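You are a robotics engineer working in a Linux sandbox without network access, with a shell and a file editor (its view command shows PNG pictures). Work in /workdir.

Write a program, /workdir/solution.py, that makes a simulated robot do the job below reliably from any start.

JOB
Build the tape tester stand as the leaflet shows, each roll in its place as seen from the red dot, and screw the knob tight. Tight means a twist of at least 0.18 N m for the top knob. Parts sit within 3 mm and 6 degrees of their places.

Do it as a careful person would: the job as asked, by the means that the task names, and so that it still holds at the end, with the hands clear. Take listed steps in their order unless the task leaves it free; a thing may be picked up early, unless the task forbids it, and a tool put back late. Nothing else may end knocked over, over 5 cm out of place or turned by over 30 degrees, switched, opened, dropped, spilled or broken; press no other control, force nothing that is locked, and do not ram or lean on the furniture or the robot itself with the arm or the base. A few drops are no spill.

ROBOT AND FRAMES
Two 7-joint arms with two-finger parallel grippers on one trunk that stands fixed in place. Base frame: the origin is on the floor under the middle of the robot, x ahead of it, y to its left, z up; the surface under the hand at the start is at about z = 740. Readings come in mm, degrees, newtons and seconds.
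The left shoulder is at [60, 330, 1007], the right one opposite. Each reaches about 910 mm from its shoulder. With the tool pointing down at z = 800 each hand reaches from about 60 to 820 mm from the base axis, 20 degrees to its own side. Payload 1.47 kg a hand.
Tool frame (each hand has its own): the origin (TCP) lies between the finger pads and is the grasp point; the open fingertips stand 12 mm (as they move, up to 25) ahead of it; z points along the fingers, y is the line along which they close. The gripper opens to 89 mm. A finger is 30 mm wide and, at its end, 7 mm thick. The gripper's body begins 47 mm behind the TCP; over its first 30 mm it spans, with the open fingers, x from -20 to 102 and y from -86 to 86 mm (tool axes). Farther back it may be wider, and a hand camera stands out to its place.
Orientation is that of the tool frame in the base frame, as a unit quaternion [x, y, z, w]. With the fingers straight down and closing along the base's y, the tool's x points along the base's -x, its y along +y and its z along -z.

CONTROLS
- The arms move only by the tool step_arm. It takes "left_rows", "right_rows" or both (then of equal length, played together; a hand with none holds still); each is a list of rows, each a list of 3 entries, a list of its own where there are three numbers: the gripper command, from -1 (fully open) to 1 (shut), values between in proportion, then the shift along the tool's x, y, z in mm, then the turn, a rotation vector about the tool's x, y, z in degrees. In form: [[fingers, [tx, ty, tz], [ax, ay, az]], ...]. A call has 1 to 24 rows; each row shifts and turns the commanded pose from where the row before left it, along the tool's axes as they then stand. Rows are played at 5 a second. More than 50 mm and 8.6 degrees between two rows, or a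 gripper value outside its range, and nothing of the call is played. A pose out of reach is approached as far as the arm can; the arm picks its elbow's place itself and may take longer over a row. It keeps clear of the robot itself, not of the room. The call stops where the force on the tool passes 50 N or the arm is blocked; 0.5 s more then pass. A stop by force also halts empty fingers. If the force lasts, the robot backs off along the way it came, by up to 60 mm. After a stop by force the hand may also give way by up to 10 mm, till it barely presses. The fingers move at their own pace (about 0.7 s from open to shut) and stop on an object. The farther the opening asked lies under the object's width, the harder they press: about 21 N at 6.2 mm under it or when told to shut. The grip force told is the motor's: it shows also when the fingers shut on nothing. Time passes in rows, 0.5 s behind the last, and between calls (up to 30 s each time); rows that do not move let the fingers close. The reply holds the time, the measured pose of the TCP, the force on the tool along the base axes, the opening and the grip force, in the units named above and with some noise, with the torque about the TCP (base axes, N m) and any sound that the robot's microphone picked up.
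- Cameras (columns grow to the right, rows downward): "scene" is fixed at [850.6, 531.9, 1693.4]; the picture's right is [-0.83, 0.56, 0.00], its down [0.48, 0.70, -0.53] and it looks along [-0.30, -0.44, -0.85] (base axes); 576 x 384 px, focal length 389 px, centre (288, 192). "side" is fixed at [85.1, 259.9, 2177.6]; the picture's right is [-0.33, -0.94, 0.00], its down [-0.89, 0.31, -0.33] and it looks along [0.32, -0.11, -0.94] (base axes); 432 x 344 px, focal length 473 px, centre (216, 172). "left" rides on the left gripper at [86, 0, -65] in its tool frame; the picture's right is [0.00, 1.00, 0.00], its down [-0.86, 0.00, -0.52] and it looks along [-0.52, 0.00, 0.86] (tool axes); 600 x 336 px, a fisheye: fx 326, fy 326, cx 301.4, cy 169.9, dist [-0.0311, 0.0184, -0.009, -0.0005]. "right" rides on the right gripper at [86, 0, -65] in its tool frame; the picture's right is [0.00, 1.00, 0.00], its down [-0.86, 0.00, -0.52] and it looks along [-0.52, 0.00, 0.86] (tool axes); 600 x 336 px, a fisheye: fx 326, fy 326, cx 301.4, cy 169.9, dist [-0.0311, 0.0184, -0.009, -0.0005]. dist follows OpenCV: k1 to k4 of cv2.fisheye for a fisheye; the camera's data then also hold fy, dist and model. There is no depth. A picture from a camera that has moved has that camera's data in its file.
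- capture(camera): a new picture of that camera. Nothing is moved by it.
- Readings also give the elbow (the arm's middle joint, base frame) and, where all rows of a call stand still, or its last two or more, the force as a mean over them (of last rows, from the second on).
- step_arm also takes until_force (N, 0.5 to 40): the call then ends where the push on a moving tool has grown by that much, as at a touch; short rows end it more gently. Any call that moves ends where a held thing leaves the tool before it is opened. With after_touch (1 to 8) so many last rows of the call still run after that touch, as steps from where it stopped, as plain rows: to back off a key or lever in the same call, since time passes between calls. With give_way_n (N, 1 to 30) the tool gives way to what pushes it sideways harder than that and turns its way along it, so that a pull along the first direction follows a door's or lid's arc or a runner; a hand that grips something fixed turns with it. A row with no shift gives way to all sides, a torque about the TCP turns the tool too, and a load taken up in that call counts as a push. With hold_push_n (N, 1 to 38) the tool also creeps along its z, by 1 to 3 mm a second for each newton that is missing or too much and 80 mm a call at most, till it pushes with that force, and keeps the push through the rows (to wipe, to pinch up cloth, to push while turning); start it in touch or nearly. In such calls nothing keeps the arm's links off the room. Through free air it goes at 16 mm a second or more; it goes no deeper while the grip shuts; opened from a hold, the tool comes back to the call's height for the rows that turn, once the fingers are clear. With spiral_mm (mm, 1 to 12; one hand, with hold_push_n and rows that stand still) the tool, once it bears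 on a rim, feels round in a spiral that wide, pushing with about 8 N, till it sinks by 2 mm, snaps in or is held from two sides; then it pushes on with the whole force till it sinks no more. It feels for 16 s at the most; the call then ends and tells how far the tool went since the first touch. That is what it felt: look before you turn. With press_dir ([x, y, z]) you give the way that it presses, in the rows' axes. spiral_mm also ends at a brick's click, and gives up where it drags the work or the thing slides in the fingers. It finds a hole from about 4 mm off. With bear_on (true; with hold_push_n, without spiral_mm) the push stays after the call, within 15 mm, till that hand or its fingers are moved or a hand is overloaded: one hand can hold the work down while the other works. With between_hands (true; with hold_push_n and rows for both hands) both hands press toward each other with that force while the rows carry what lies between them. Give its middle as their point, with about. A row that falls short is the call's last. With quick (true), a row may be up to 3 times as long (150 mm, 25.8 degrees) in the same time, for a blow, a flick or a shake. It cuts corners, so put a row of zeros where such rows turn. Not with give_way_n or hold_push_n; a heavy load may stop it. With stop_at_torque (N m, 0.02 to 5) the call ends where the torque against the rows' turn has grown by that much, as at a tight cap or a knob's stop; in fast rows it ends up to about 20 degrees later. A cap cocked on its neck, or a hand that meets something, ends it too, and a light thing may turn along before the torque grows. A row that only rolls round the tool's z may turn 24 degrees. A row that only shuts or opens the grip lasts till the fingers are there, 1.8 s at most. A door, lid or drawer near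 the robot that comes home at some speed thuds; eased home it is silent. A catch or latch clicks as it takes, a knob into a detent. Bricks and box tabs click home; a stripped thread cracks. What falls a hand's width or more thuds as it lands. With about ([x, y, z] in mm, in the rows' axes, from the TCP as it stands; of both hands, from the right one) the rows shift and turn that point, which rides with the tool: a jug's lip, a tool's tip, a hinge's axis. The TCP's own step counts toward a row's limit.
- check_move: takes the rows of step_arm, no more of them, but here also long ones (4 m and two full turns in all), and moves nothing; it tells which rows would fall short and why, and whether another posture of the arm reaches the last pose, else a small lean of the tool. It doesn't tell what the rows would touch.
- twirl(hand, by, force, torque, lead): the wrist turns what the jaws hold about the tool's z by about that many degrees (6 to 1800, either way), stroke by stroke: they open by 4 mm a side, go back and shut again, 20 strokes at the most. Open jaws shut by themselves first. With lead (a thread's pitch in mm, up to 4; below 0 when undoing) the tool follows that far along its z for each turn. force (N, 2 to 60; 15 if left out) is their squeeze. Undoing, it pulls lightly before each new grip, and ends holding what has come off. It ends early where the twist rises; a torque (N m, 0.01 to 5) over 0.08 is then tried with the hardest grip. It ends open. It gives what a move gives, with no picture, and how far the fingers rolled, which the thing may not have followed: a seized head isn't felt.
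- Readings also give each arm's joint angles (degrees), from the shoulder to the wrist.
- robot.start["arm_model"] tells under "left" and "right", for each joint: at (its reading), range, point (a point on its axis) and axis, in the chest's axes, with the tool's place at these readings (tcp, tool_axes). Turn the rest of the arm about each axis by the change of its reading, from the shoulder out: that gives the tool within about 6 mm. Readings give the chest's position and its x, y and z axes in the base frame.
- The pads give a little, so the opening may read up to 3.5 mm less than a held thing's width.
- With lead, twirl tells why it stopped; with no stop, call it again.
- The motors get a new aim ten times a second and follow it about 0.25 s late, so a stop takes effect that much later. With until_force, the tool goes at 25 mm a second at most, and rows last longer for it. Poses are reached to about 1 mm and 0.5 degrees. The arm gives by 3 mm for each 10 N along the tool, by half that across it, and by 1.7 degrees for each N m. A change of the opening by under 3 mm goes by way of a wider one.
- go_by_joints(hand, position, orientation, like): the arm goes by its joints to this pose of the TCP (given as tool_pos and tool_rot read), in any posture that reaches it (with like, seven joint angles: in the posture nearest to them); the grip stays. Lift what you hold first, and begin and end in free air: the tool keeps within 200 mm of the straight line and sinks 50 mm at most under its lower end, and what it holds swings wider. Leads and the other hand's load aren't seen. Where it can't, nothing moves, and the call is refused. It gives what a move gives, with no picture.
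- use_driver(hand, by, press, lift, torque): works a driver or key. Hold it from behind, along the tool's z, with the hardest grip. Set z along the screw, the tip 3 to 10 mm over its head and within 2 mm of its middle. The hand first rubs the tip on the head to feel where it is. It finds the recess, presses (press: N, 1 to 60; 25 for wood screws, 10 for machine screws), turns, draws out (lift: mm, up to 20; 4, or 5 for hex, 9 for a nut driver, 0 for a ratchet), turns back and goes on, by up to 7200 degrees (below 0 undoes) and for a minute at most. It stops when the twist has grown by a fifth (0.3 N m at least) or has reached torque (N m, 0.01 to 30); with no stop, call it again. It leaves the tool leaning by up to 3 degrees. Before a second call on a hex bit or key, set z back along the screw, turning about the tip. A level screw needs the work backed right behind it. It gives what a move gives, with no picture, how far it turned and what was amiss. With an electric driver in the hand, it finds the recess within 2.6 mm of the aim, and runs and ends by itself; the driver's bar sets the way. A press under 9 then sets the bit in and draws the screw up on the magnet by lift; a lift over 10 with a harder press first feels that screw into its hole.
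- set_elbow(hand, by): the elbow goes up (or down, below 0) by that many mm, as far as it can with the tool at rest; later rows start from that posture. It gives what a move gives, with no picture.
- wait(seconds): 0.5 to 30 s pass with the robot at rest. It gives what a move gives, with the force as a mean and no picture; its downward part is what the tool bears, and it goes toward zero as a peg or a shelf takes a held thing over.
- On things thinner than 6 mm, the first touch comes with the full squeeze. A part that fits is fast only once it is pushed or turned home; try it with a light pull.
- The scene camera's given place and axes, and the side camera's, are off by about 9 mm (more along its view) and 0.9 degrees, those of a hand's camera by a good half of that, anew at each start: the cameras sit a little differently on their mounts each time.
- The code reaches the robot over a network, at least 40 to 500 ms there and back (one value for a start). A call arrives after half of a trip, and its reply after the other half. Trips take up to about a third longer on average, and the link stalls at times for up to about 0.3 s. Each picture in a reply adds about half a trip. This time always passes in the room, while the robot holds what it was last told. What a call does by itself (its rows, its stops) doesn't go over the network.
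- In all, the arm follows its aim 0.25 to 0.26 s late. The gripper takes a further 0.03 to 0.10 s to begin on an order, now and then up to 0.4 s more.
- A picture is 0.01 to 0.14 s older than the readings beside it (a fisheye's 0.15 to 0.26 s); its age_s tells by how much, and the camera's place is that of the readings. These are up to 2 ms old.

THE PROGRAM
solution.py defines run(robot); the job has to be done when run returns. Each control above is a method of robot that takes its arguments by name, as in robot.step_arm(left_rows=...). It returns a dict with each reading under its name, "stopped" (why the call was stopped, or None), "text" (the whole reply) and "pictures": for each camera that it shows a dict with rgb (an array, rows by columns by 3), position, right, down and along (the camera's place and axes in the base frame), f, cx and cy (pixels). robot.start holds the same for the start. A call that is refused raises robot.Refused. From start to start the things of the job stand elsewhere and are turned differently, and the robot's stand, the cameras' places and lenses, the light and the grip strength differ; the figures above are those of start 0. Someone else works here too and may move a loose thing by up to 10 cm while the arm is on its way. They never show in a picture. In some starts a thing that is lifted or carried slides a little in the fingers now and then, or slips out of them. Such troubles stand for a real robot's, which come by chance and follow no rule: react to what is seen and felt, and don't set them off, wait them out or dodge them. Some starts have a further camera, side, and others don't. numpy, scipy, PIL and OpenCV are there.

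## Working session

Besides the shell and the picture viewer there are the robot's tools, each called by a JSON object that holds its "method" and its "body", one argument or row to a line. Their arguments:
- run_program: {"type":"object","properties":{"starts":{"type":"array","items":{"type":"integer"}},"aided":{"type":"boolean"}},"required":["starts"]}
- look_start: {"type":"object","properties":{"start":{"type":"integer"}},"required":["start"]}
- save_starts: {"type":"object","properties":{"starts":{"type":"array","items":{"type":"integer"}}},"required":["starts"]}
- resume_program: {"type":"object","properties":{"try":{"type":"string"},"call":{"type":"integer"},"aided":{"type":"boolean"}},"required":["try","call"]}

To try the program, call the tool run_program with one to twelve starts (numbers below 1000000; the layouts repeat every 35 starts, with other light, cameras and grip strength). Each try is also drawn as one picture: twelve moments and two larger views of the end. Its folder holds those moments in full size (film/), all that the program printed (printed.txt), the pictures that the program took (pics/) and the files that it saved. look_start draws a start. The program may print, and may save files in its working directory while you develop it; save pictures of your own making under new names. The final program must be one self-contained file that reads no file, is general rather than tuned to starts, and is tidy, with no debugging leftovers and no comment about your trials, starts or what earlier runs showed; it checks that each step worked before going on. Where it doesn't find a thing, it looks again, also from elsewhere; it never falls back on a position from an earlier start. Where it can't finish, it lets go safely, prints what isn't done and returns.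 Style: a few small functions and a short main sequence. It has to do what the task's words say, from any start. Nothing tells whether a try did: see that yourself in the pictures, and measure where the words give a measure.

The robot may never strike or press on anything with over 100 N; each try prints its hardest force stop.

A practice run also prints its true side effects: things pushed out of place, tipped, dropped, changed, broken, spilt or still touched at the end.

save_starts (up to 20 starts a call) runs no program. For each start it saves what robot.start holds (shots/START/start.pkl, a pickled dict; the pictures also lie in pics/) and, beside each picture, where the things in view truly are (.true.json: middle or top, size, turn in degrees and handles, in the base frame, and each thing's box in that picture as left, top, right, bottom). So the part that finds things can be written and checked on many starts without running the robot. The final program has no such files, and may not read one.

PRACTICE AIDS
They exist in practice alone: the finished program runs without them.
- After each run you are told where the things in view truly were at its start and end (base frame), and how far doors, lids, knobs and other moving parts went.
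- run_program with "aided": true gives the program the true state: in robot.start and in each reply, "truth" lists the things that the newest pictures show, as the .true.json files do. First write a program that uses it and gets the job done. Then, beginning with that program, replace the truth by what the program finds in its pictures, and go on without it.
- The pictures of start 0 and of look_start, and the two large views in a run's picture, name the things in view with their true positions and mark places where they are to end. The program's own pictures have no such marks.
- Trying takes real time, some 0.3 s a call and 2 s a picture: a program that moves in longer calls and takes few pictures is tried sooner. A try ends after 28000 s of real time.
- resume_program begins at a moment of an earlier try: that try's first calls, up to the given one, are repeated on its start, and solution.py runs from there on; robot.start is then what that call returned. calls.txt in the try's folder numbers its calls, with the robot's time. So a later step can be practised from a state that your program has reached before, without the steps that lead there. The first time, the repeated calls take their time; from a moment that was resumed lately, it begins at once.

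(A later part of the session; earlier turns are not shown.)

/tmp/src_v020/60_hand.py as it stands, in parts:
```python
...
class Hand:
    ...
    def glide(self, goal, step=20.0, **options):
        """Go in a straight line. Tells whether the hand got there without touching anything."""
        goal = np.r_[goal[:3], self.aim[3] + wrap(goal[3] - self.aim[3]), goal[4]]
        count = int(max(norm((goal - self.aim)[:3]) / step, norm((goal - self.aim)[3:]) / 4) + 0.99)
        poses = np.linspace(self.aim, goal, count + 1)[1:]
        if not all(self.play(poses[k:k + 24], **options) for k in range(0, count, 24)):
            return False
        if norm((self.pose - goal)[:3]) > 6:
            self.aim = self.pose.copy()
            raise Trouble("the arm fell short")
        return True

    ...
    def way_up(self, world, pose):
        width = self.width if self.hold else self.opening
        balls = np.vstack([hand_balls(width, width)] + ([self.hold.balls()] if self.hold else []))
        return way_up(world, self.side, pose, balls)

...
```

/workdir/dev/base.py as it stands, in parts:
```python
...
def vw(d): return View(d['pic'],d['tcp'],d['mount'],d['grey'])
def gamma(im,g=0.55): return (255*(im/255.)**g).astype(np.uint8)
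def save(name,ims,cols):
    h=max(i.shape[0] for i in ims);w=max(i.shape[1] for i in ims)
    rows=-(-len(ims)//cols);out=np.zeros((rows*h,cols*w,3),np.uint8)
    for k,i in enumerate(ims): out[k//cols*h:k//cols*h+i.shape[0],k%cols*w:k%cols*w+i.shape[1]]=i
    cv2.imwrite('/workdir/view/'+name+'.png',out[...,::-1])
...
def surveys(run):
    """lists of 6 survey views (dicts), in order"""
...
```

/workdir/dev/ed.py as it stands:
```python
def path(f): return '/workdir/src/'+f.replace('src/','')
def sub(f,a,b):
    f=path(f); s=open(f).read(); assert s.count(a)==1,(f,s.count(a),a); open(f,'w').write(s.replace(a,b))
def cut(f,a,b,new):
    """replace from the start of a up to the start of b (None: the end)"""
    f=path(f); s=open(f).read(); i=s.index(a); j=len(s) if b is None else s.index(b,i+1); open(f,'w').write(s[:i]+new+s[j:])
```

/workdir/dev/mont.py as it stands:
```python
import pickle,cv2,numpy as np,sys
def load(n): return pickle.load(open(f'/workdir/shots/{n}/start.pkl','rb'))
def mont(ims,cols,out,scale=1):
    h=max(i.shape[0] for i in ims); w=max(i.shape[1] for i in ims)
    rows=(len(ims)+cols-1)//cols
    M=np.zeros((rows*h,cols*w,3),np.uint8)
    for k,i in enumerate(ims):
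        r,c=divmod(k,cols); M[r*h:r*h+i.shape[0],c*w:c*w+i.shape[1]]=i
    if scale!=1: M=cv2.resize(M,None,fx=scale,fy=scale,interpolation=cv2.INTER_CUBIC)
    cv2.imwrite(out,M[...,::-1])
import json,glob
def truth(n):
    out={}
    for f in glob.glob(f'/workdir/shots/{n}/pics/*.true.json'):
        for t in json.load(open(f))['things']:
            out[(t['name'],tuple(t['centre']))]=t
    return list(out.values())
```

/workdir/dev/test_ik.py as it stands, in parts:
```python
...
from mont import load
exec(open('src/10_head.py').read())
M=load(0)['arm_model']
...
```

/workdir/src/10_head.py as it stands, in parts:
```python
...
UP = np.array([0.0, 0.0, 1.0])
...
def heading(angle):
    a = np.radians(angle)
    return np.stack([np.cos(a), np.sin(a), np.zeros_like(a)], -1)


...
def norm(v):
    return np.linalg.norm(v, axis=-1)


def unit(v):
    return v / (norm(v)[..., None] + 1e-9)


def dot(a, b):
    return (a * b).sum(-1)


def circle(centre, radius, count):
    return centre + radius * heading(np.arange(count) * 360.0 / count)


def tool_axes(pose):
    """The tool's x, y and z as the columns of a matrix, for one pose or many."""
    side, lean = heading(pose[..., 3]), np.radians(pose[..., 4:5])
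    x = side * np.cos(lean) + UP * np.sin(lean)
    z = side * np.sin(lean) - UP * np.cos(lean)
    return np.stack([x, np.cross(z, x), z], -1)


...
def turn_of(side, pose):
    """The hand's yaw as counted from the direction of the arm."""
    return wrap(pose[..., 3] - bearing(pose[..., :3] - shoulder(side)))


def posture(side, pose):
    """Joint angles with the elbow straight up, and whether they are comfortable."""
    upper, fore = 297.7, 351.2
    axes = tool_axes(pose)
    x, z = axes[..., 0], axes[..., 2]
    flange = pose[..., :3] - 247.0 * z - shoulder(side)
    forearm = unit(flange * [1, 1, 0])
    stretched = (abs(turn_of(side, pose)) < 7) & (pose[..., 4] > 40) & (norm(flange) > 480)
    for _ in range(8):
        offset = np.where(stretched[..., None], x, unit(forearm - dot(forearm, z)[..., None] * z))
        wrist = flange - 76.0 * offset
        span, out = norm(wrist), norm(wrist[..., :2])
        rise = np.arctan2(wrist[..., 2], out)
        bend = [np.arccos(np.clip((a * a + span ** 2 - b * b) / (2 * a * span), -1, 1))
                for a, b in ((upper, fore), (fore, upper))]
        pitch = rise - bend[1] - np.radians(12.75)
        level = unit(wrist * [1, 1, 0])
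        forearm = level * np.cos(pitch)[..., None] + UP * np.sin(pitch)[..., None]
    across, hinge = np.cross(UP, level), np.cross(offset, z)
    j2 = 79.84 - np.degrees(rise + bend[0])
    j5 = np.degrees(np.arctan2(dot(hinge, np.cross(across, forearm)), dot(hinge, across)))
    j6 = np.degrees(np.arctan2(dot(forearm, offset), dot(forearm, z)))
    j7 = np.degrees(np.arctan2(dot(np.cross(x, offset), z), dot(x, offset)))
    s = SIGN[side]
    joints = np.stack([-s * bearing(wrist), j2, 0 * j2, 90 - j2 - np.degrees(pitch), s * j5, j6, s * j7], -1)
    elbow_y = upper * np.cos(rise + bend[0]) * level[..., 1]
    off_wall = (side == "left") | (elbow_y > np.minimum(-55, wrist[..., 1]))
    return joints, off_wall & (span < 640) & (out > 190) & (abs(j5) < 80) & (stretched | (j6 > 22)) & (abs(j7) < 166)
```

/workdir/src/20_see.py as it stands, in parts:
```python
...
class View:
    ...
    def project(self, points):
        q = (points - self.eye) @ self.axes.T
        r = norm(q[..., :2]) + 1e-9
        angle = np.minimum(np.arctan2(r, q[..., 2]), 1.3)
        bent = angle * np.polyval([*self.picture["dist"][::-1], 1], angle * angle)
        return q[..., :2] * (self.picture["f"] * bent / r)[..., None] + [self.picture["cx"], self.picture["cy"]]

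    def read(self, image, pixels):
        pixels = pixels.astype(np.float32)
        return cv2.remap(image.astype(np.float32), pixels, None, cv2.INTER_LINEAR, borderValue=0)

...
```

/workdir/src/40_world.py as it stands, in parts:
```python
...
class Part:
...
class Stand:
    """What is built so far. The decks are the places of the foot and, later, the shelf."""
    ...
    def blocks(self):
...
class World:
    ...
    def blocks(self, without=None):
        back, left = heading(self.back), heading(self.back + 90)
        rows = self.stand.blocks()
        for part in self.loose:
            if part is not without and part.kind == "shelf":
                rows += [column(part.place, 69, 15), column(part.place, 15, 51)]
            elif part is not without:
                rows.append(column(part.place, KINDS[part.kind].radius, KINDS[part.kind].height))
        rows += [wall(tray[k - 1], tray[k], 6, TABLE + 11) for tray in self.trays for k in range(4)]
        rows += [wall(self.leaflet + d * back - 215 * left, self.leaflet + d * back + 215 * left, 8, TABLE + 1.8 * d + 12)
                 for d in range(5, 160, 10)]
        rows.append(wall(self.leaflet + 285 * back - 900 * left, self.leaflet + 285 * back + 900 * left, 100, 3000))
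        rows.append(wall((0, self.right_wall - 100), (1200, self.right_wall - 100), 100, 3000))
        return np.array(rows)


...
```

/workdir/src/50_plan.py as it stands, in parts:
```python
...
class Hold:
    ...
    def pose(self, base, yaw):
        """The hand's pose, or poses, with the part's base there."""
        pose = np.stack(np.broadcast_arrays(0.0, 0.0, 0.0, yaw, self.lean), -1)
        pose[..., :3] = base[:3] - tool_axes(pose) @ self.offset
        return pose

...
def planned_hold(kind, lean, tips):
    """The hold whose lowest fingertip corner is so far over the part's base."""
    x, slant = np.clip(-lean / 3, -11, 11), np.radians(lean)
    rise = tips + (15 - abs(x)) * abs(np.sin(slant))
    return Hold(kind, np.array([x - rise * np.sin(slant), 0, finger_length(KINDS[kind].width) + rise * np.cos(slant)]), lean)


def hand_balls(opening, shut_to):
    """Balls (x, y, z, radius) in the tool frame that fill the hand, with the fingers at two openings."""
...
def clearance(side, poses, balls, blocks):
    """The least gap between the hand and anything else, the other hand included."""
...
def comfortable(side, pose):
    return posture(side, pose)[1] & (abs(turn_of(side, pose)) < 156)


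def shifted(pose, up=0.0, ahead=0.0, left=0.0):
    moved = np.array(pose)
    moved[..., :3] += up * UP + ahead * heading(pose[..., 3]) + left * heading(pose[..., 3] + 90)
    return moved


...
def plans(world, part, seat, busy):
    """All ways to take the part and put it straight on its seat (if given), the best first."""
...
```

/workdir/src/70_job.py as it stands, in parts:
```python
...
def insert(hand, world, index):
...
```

View /workdir/view/a.png

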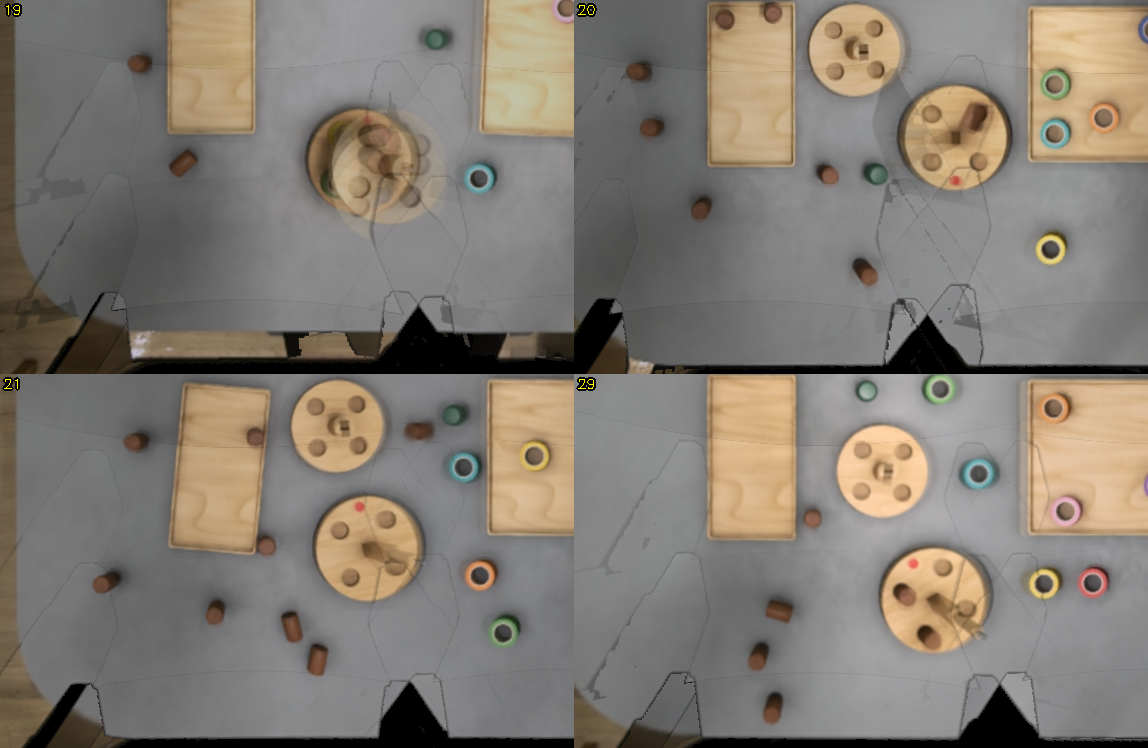

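```bash
cd /workdir; sed -n '344,360p' runs/021_start28/log.txt | cut -c1-250; python - <<'P'
exec(open('dev/base.py').read())
for n in (18,22):
    st=pickle.load(open(f'runs/021_start{n}/states.pkl','rb')); T=pickle.loads(st[max(st)])
    w=World(**T['world'],stand=Stand(**T['stand']),loose=[Part(**p) for p in T['loose']])
    p=[p for p in w.loose if p.kind=='peg'][0]; print(n,p.place,w.leaflet,w.back)
    for lean in (43.,50.,57.):
        h=planned_hold('peg',lean,16); Y=np.arange(-30,31,10.); P=h.pose(p.place,Y)
        print(lean,turn_of('left',P).round(),comfortable('left',P)*1,comfortable('left',shifted(P,45))*1,clearance('left',P,hand_balls(44,26),w.blocks(p)).round(1))
P
```

```text
   fit v54 check_hold [395.2 120.4 931.4  -0.1   0.1  -6.1] d [ 0.03  0.08 -0.06 -0.08  0.1  -0.32] q 0.80
   fit v54 check_hold [395.1 120.4 931.4  -0.2   0.3  -6.1] d [-0.02  0.06 -0.05 -0.19  0.26 -0.35] q 0.80
   fit v54 find_stand [501.5 -19.  740.    0.    0.  264.2] d [0.32 0.39 0.   0.   0.   0.03] q 0.62
#297 594.5 r go_b  at [500.1 -20.2 984.9  36.2  11.9] e [ 0. -0. -0.] w 29.5/27.7 F [0.0, 0.5, -2.3]  
#298 596.4 r step {'until_force': 4} at [498.8 -19.8 955.2  36.2  11.9] e [-0.9  0.6 -0.3] w 29.5/28.0 F [0.0, -0.2, -1.9]  
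#299 597.6 r wait  at [498.8 -19.8 955.5  36.2  11.9] e [-0.9  0.6 -0. ] w 29.5/28.0 F [-1.2, 0.3, -1.8]  
   fit v55 check_hold [500.4 -18.4 901.9  -0.    0.   -5.9] d [-0.17  0.03 -0.06 -0.02  0.02  0.05] q 0.77
   fit v55 check_hold [500.4 -18.4 901.9  -0.1   0.1  -5.9] d [-0.2   0.02 -0.06 -0.07  0.09  0.04] q 0.78
#301 599.4 r step {'until_force': 4} at [498.9 -19.7 954.1  36.2  11.9] e [-1.   0.7  0.5] w 29.5/27.9 F [0.1, -1.1, -1.6]  
#302 603.0 r step {'until_force': 6} at [499.7 -20.  931.5  36.2  11.8] e [-0.2  0.4 25.9] w 29.5/28.5 F [-0.7, -0.8, -1.8] TOUCH 
#303 604.6 r step {'until_force': 6} at [500.1 -19.7 931.   36.2  11.9] e [ 0.4  0.3 47.4] w 29.5/27.9 F [-0.2, 0.2, -1.5] TOUCH 
#304 625.8 r step {'hold_push_n': 8, 'spiral_mm': 2.5} at [496.7 -20.  887.5  35.5  12.3] e [ -3.4  -0.3 -43.5] w 29.5/28.1 F [-6.7, -6.9, 10.8]  ['the right tool went since the first touch: [-2.7, -0.3, -0.4]']
#305 626.9 r step {'until_force': 6} at [497.  -20.1 887.3  35.9  12.2] e [ 0.3 -0.1  3.7] w 29.5/28.4 F [-6.9, -8.1, 13.9]  
#306 630.1 r step  at [497.1 -20.9 887.3  35.8  12.2] e [ 0.4 -0.9  3.7] w 38.8/0.1 F [-0.5, 0.1, 0.1]  
#307 631.9 r step  at [498.  -19.4 912.7  35.9  12.2] e [ 1.3  0.6 -5.9] w 38.8/0.1 F [0.6, -0.3, 0.1]  
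TROUBLE the arm fell short
STEP shelf 0 round 1 call 307
18 [904.68 140.36 740.     0.     0.   -41.47] [ 835. -120.  740.] 1.0
43.0 [-18.  -7.   3.  13.  23.  33.  43.] [0 0 1 0 0 0 0] [0 0 1 1 0 0 0] [  1.4  -7.4 -13.  -13.  -13.  -16.4 -17. ]
50.0 [-18.  -7.   3.  13.  23.  33.  43.] [0 0 1 0 0 0 0] [0 0 1 0 1 0 0] [  3.7  -4.3 -13.  -13.  -13.  -17.  -17. ]
57.0 [-18.  -7.   3.  13.  23.  33.  43.] [0 0 1 0 0 0 0] [0 0 1 0 0 0 0] [  5.8  -3.8 -12.  -13.  -13.  -13.  -17. ]
22 [924.99 320.12 740.     0.     0.   -33.19] [845.5  63.  740. ] 0.0
43.0 [-30. -20.  -9.   1.  11.  21.  31.] [0 0 0 1 0 0 0] [0 0 0 1 1 0 0] [ -2.7 -10.2 -13.  -13.  -14.2 -17.  -17. ]
50.0 [-30. -20.  -9.   1.  11.  21.  31.] [0 0 0 1 0 0 0] [0 0 0 1 0 0 0] [  1.   -8.4 -13.  -13.  -15.  -17.  -17. ]
57.0 [-30. -20. -10.   1.  11.  21.  31.] [0 0 0 1 0 0 0] [1 0 0 1 0 0 1] [  2.5  -6.6 -13.  -13.  -13.  -17.  -17. ]
```

```bash
cd /workdir; python - <<'P'
exec(open('dev/base.py').read())
ims=[]
for n,yaw in ((18,-10.),(22,0.)):
    st=pickle.load(open(f'runs/021_start{n}/states.pkl','rb')); T=pickle.loads(st[max(st)])
    w=World(**T['world'],stand=Stand(**T['stand']),loose=[Part(**p) for p in T['loose']])
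    p=[p for p in w.loose if p.kind=='peg'][0]
    h=planned_hold('peg',50.,16); P=h.pose(p.place,yaw); B=hand_balls(44,26); bl=w.blocks(p)
    for b in B:
        g=[clearance('left',P,b[None],k[None]) for k in bl]
        if min(g)<2: print(n,b,(P[:3]+tool_axes(P)@b[:3]).round(),round(min(g),1),bl[np.argmin(g)].round())
    S=surveys(f'/workdir/runs/021_start{n}')
    for d in S[0]+S[3]:
        if d['side']=='left' and d['pose'][0]>700:
            v=vw(d); im=gamma(cv2.resize(v.picture['rgb'],None,fx=1,fy=1),.8).copy()
            back,left=heading(w.back),heading(w.back+90)
            for s in (1,-1):
                for dd in range(0,160,5):
                    u=v.project(w.leaflet+dd*back+s*210*left+1.8*dd*UP); cv2.circle(im,tuple(u.astype(int)),1,(255,0,0),-1)
            ims.append(im)
save('a',ims,2)
P
```

```text
18 [ 8.   29.    6.58  8.  ] [898. 112. 785.] 0.1 [ 904. -334.  896.   96.    8.  869.]
18 [  0.    44.   -28.42  13.  ] [864. 103. 802.] -13.0 [ 874. -334.  866.   96.    8.  815.]
18 [  0.    58.   -48.42  13.  ] [846.  92. 815.] -0.9 [ 874. -334.  866.   96.    8.  815.]
18 [  0.  35. -27.  13.] [866. 112. 801.] -5.0 [ 874. -334.  866.   96.    8.  815.]
18 [  0.  49. -47.  13.] [849. 100. 814.] -2.9 [ 874. -334.  866.   96.    8.  815.]
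22 [ -4.  38. -62.  17.] [863. 282. 820.] -5.5 [ 880. -152.  880.  278.    8.  815.]
22 [ 12.  38. -62.  17.] [873. 282. 833.] -7.1 [ 890. -152.  890.  278.    8.  833.]
22 [-8.   29.    6.58  8.  ] [913. 291. 773.] -2.7 [ 910. -152.  910.  278.    8.  869.]
22 [-8.   29.   -6.42  8.  ] [903. 291. 782.] -2.7 [ 900. -152.  900.  278.    8.  851.]
22 [ -8.    29.   -19.42   8.  ] [893. 291. 790.] -2.7 [ 890. -152.  890.  278.    8.  833.]
22 [ 8.   29.    6.58  8.  ] [923. 291. 785.] -2.6 [ 920. -152.  920.  278.    8.  887.]
22 [ 8.   29.   -6.42  8.  ] [913. 291. 794.] -2.6 [ 910. -152.  910.  278.    8.  869.]
22 [  8.    29.   -19.42   8.  ] [903. 291. 802.] -2.6 [ 900. -152.  900.  278.    8.  851.]
22 [  0.    44.   -28.42  13.  ] [891. 276. 802.] -13.0 [ 890. -152.  890.  278.    8.  833.]
22 [  0.    58.   -48.42  13.  ] [876. 262. 815.] -13.0 [ 880. -152.  880.  278.    8.  815.]
22 [  0.  35. -27.  13.] [892. 285. 801.] -13.0 [ 890. -152.  890.  278.    8.  833.]
22 [  0.  49. -47.  13.] [877. 271. 814.] -13.0 [ 880. -152.  880.  278.    8.  815.]
```

View /workdir/view/a.png

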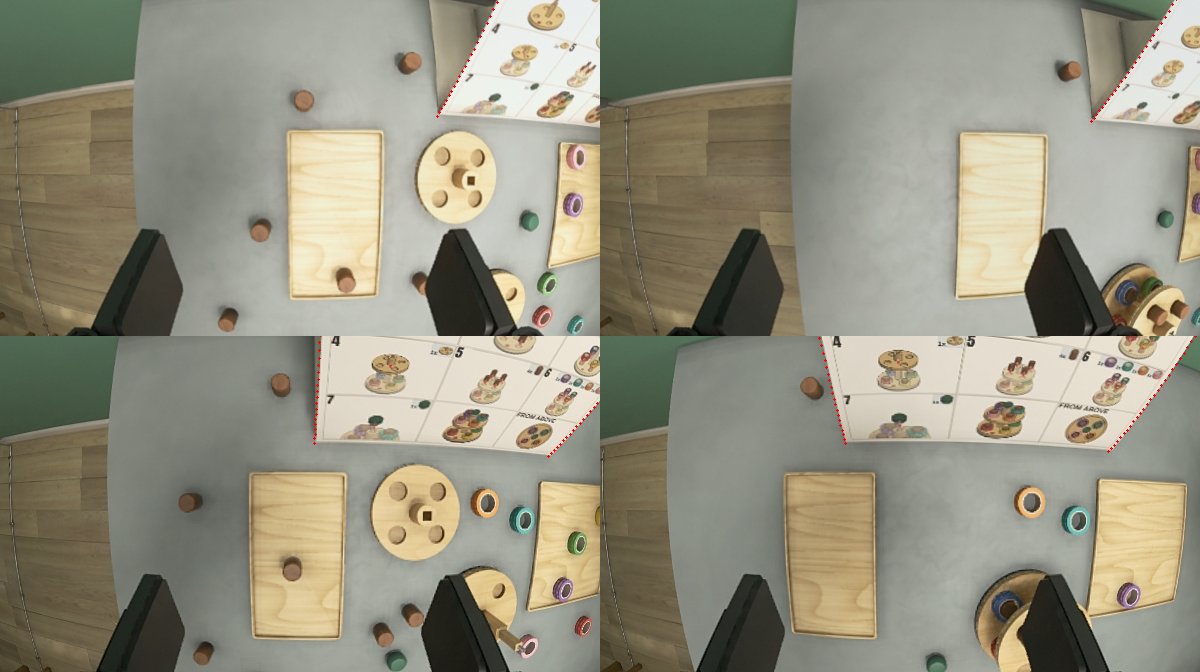

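```bash
cd /workdir; cp -r src /tmp/src_v021
python - <<'P'
import sys; sys.path.insert(0,'dev')
from ed import *
f='10_head.py'
sub(f,'''    stretched = (abs(turn_of(side, pose)) < 7) & (pose[..., 4] > 40) & (norm(flange) > 480)
    for _ in range(8):
        offset = np.where(stretched[..., None], x, unit(forearm - dot(forearm, z)[..., None] * z))
''','''    stretched = (abs(turn_of(side, pose)) < 33) & (pose[..., 4] > 40) & (norm(flange) > 480)
    for _ in range(8):
        offset = np.where(stretched[..., None], flange, forearm)
        offset = unit(offset - dot(offset, z)[..., None] * z)
''')
sub(f,"(abs(j5) < 80) & (stretched | (j6 > 22))","(stretched | (abs(j5) < 80) & (j6 > 22))")
sub('40_world.py',"- 215 * left, self.leaflet + d * back + 215 * left","- 205 * left, self.leaflet + d * back + 205 * left")
sub('60_hand.py',"[:3]) > 6:","[:3]) > 10:")
P
python - <<'P'
exec(open('dev/base.py').read())
for n in (18,22):
    st=pickle.load(open(f'runs/021_start{n}/states.pkl','rb')); T=pickle.loads(st[max(st)])
    w=World(**T['world'],stand=Stand(**T['stand']),loose=[Part(**p) for p in T['loose']])
    p=[p for p in w.loose if p.kind=='peg'][0]
    for seat in (w.stand.seat('peg',3),None):
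      for c,s,h,q in plans(w,p,seat,'left')[:3]:
        B=hand_balls(44,26); b,top=way_up(w,s,shifted(q,45),B)
        print(n,seat is None,round(c,1),q,turn_of(s,q).round(),posture(s,q)[0].round(),'gap',clearance(s,q,B,w.blocks(p)).round(1),'top',top,posture(s,top)[0].round(),posture(s,top)[1])
P
```

```text
18 False 12.7 [894.21 146.4  783.56 330.    50.  ] -18.0 [ 10.  76.   0.  48.  25.  13. -36.] gap 13.4 top [806.32 165.75 985.   330.    50.  ] [  8.  34.   0.  91.  15.  11. -27.] True
18 False 14.9 [893.2  149.99 782.2  320.    57.  ] -28.0 [  8.  77.   0.  48.  46.  20. -61.] gap 16.4 top [805.23 168.99 985.   320.    57.  ] [  5.  35.   0.  92.  29.  14. -46.] True
18 False 14.9 [891.71 147.85 782.2  330.    57.  ] -18.0 [ 10.  75.   0.  54.  35.   5. -46.] gap 15.7 top [803.79 167.1  985.   330.    57.  ] [  8.  33.   0.  96.  19.   2. -31.] True
18 True 4.7 [894.21 146.4  783.56 330.    50.  ] -18.0 [ 10.  76.   0.  48.  25.  13. -36.] gap 13.4 top [806.32 165.75 985.   330.    50.  ] [  8.  34.   0.  91.  15.  11. -27.] True
18 True 5.7 [893.2  149.99 782.2  320.    57.  ] -28.0 [  8.  77.   0.  48.  46.  20. -61.] gap 16.4 top [805.23 168.99 985.   320.    57.  ] [  5.  35.   0.  92.  29.  14. -46.] True
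18 True 5.7 [891.71 147.85 782.2  330.    57.  ] -18.0 [ 10.  75.   0.  54.  35.   5. -46.] gap 15.7 top [803.79 167.1  985.   330.    57.  ] [  8.  33.   0.  96.  19.   2. -31.] True
22 False 17.9 [912.02 327.61 782.2  330.    57.  ] -30.0 [ -5.  78.   0.  46.  47.  23. -63.] gap 12.4 top [822.02 327.86 985.   330.    57.  ] [ -7.  35.   0.  91.  30.  17. -48.] True
22 False 24.6 [910.92 325.24 782.2  340.    57.  ] -20.0 [ -2.  75.   0.  54.  37.   8. -49.] gap 3.2 top [820.92 325.74 985.   340.    57.  ] [ -4.  34.   0.  95.  21.   4. -35.] True
22 False 33.2 [913.64 324.25 783.56 340.    50.  ] -20.0 [ -2.  76.   0.  48.  28.  15. -40.] gap 1.5 top [823.64 324.86 985.   340.    50.  ] [ -4.  34.   0.  90.  17.  13. -30.] True
22 True 6.3 [912.02 327.61 782.2  330.    57.  ] -30.0 [ -5.  78.   0.  46.  47.  23. -63.] gap 12.4 top [822.02 327.86 985.   330.    57.  ] [ -7.  35.   0.  91.  30.  17. -48.] True
22 True 13.1 [910.92 325.24 782.2  340.    57.  ] -20.0 [ -2.  75.   0.  54.  37.   8. -49.] gap 3.2 top [820.92 325.74 985.   340.    57.  ] [ -4.  34.   0.  95.  21.   4. -35.] True
22 True 22.8 [913.64 324.25 783.56 340.    50.  ] -20.0 [ -2.  76.   0.  48.  28.  15. -40.] gap 1.5 top [823.64 324.86 985.   340.    50.  ] [ -4.  34.   0.  90.  17.  13. -30.] True
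```

```bash
cd /workdir; ls; wc -l src/*.py; cat src/10_head.py src/20_see.py
```

```text
__pycache__
dev
pics
runs
shots
solution.py
src
start0
view
  104 src/10_head.py
  127 src/20_see.py
  161 src/30_fit.py
  178 src/40_world.py
  151 src/50_plan.py
  123 src/60_hand.py
  291 src/70_job.py
   53 src/80_run.py
   51 src/90_dev.py
 1239 total
"""Build the tape tester stand: pegs, rolls, shelf, pegs, rolls, knob.

Lengths are in mm and angles in degrees, in the base frame. A hand's pose is
[x, y, z, yaw, lean]: the TCP, the direction of the hand's camera side, and how
far the fingers point toward that side. The fingers always close level.
"""
from collections import defaultdict
from contextlib import suppress
from dataclasses import dataclass, field
from functools import partial
from itertools import product

import cv2
import numpy as np
from scipy.ndimage import gaussian_filter1d, map_coordinates
from scipy.optimize import least_squares, linear_sum_assignment
from scipy.spatial.transform import Rotation

TABLE = 740.0
UP = np.array([0.0, 0.0, 1.0])
SIGN = {"left": 1, "right": -1}


class Trouble(Exception):
    """A step did not work out."""


# ---------------------------------------------------------------- geometry

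def wrap(angle):
    return (angle + 180.0) % 360.0 - 180.0


def heading(angle):
    a = np.radians(angle)
    return np.stack([np.cos(a), np.sin(a), np.zeros_like(a)], -1)


def bearing(v):
    return np.degrees(np.arctan2(v[..., 1], v[..., 0]))


def norm(v):
    return np.linalg.norm(v, axis=-1)


def unit(v):
    return v / (norm(v)[..., None] + 1e-9)


def dot(a, b):
    return (a * b).sum(-1)


def circle(centre, radius, count):
    return centre + radius * heading(np.arange(count) * 360.0 / count)


def tool_axes(pose):
    """The tool's x, y and z as the columns of a matrix, for one pose or many."""
    side, lean = heading(pose[..., 3]), np.radians(pose[..., 4:5])
    x = side * np.cos(lean) + UP * np.sin(lean)
    z = side * np.sin(lean) - UP * np.cos(lean)
    return np.stack([x, np.cross(z, x), z], -1)


def shoulder(side):
    return np.array([60.0, 330.0 * SIGN[side], 1007.0])


def turn_of(side, pose):
    """The hand's yaw as counted from the direction of the arm."""
    return wrap(pose[..., 3] - bearing(pose[..., :3] - shoulder(side)))


def posture(side, pose):
    """Joint angles with the elbow straight up, and whether they are comfortable."""
    upper, fore = 297.7, 351.2
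    axes = tool_axes(pose)
    x, z = axes[..., 0], axes[..., 2]
    flange = pose[..., :3] - 247.0 * z - shoulder(side)
    forearm = unit(flange * [1, 1, 0])
    stretched = (abs(turn_of(side, pose)) < 33) & (pose[..., 4] > 40) & (norm(flange) > 480)
    for _ in range(8):
        offset = np.where(stretched[..., None], flange, forearm)
        offset = unit(offset - dot(offset, z)[..., None] * z)
        wrist = flange - 76.0 * offset
        span, out = norm(wrist), norm(wrist[..., :2])
        rise = np.arctan2(wrist[..., 2], out)
        bend = [np.arccos(np.clip((a * a + span ** 2 - b * b) / (2 * a * span), -1, 1))
                for a, b in ((upper, fore), (fore, upper))]
        pitch = rise - bend[1] - np.radians(12.75)
        level = unit(wrist * [1, 1, 0])
        forearm = level * np.cos(pitch)[..., None] + UP * np.sin(pitch)[..., None]
    across, hinge = np.cross(UP, level), np.cross(offset, z)
    j2 = 79.84 - np.degrees(rise + bend[0])
    j5 = np.degrees(np.arctan2(dot(hinge, np.cross(across, forearm)), dot(hinge, across)))
    j6 = np.degrees(np.arctan2(dot(forearm, offset), dot(forearm, z)))
    j7 = np.degrees(np.arctan2(dot(np.cross(x, offset), z), dot(x, offset)))
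    s = SIGN[side]
    joints = np.stack([-s * bearing(wrist), j2, 0 * j2, 90 - j2 - np.degrees(pitch), s * j5, j6, s * j7], -1)
    elbow_y = upper * np.cos(rise + bend[0]) * level[..., 1]
    off_wall = (side == "left") | (elbow_y > np.minimum(-55, wrist[..., 1]))
    return joints, off_wall & (span < 640) & (out > 190) & (stretched | (abs(j5) < 80) & (j6 > 22)) & (abs(j7) < 166)


# ------------------------------------------------------------------ seeing

class View:
    """A hand camera's picture, with the camera's true mount and the table made neutral."""

    def __init__(self, picture, tcp, mount, grey):
        self.picture, self.tcp = picture, tcp
        self.set_mount(mount)
        self.rgb = (picture["rgb"] / grey).astype(np.float32)
        self.hue, self.saturation, value = cv2.split(cv2.cvtColor(self.rgb, cv2.COLOR_RGB2HSV))
        self.wood = self.tint(27, 62, 0.1) & (self.rgb[..., 0] - self.rgb[..., 2] > 0.22)
        fingers = (value < 0.45) & (self.saturation < 0.35) & (np.arange(len(value))[:, None] > 205)
        self.clear = 1 - cv2.morphologyEx(fingers.astype(np.float32), cv2.MORPH_OPEN, np.ones((7, 7)))

    def set_mount(self, mount):
        """The mount is the lens's offset from the TCP and its small turn, both in the stated axes."""
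        axes = stated_axes(self.picture)
        self.eye = self.tcp + mount[:3] @ axes
        self.axes = Rotation.from_rotvec(mount[3:], degrees=True).as_matrix().T @ axes

    def project(self, points):
        q = (points - self.eye) @ self.axes.T
        r = norm(q[..., :2]) + 1e-9
        angle = np.minimum(np.arctan2(r, q[..., 2]), 1.3)
        bent = angle * np.polyval([*self.picture["dist"][::-1], 1], angle * angle)
        return q[..., :2] * (self.picture["f"] * bent / r)[..., None] + [self.picture["cx"], self.picture["cy"]]

    def read(self, image, pixels):
        pixels = pixels.astype(np.float32)
        return cv2.remap(image.astype(np.float32), pixels, None, cv2.INTER_LINEAR, borderValue=0)

    def hide(self, points):
        """Mark what lies behind a thing with these corners as out of sight."""
        cv2.fillConvexPoly(self.clear, cv2.convexHull(self.project(points).astype(np.int32)), 0)

    def tint(self, low, high, saturation):
        return (self.hue > low) & (self.hue < high) & (self.saturation > saturation)


def stated_axes(picture):
    return np.array([picture[k] for k in ("right", "down", "along")])


def table_grey(picture):
    rgb = picture["rgb"].reshape(-1, 3).astype(float)
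    return np.median(rgb[(rgb.min(1) > 60) & (rgb[:, 2] > 0.8 * rgb.max(1))], 0)


CELL = 1.5


def grid(low, high):
    x, y = np.meshgrid(np.arange(low[0], high[0], CELL), np.arange(low[1], high[1], CELL), indexing="ij")
    return np.stack([x, y, np.full_like(x, TABLE)], -1).astype(np.float32)


def ring_mean(image, inner, outer):
    steps = np.arange(-int(outer / CELL) - 1, int(outer / CELL) + 2) * CELL
    r = np.hypot(steps[:, None], steps)
    kernel = np.clip((r - inner) / CELL + 0.5, 0, 1) * np.clip((outer - r) / CELL + 0.5, 0, 1)
    return cv2.filter2D(image, -1, kernel / kernel.sum())


def signs_of_things(view, cells):
    """Per kind of thing: how much each table cell looks like its middle, and whether it is in sight."""
    low, middle, high = (view.project(cells + h * UP) for h in (6, 21, 36))
    wood = view.read(view.wood, middle)
    brown = [view.read(view.tint(10, 28, 0.25), level) for level in (low, middle, high)]
    green = view.read(view.tint(120, 175, 0.12), middle)
    colour = np.log(view.read(view.rgb, middle) + 0.12)
    core, tape, bore, around = (ring_mean(colour, *r) for r in ((13.7, 15.5), (17, 20), (0, 11), (26, 32)))
    blotchy = np.sqrt(abs(ring_mean(colour ** 2, 17, 20) - tape ** 2).sum(2))
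    white = core.min(2) - np.maximum(tape.min(2), ring_mean(colour, 10, 12.5).min(2))
    paper = cv2.blur(np.log(view.read(view.rgb.min(2), low) + 0.12), (3, 3))
    clear = view.read(view.clear, middle)
    small, large = ring_mean(clear, 0, 24), ring_mean(clear, 55, 85)
    return {
        "foot": (ring_mean(wood, 64, 75) - ring_mean(wood, 82, 92), large),
        "shelf": (ring_mean(wood, 55, 65) - ring_mean(wood, 71, 77), large),
        "peg": (np.minimum(ring_mean(brown[0], 0, 8), ring_mean(brown[2], 0, 8)) - ring_mean(brown[1], 26, 32), small),
        "knob": (ring_mean(green, 0, 14) - ring_mean(green, 24, 30), small),
        "roll": (2 * np.minimum(norm(tape - bore), norm(tape - around)) - 2 * blotchy + 2 * np.maximum(white, 0), small),
        "tray": (view.read(view.wood, low), small),
        "edge": (np.clip(cv2.filter2D(paper, -1, np.c_[[-1.0, 0, 0, 0, 0, 0, 1]]) / 0.3, 0, 1), small),
    }


def likeness(views, cells):
    """Blend the signs from all views, the steep ones counting most."""
    total, weights = defaultdict(float), defaultdict(lambda: 1e-3)
    for view in views:
        steep = unit(view.eye - cells)[..., 2] ** 6
        for kind, (score, seen) in signs_of_things(view, cells).items():
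            weight = steep * np.clip(seen * 10 - 9, 0, 1)
            total[kind] += weight * score
            weights[kind] += weight
    return {kind: total[kind] / weights[kind] for kind in total}


def peaks(cells, score, least, apart):
    score, found = score.copy(), []
    while score.max() > least:
        found.append(cells.reshape(-1, 3)[score.argmax()].astype(float))
        score[norm(cells - found[-1]) < apart] = 0
    return found


def find_leaflet(cells, edge):
    """The middle of the leaflet's lower edge, and the way that it leans."""
    best = (0, None, None)
    for yaw in np.arange(-15.0, 15.1, 1.0):
        half = 210 * heading(yaw + 90)[1::-1] / CELL
        kernel = cv2.line(np.zeros((81, 285)), *(np.round([142, 40] + s * half).astype(int) for s in (1, -1)), 1)
        match = cv2.filter2D(edge, -1, kernel / kernel.sum(), borderType=cv2.BORDER_CONSTANT)
        if match.max() > best[0]:
            best = match.max(), cells.reshape(-1, 3)[match.argmax()].astype(float), yaw
    return best


def find_trays(cells, wood):
    """The four corners of each tray."""
    solid = cv2.morphologyEx((wood > 0.5).astype(np.uint8), cv2.MORPH_OPEN, np.ones((11, 11)))
    patches = [p for p in cv2.findContours(solid, cv2.RETR_EXTERNAL, cv2.CHAIN_APPROX_SIMPLE)[0]
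               if cv2.contourArea(p) * CELL ** 2 > 9000]
    return [cells[0, 0, :2] + CELL * cv2.boxPoints(cv2.minAreaRect(p))[:, ::-1] for p in patches]
```

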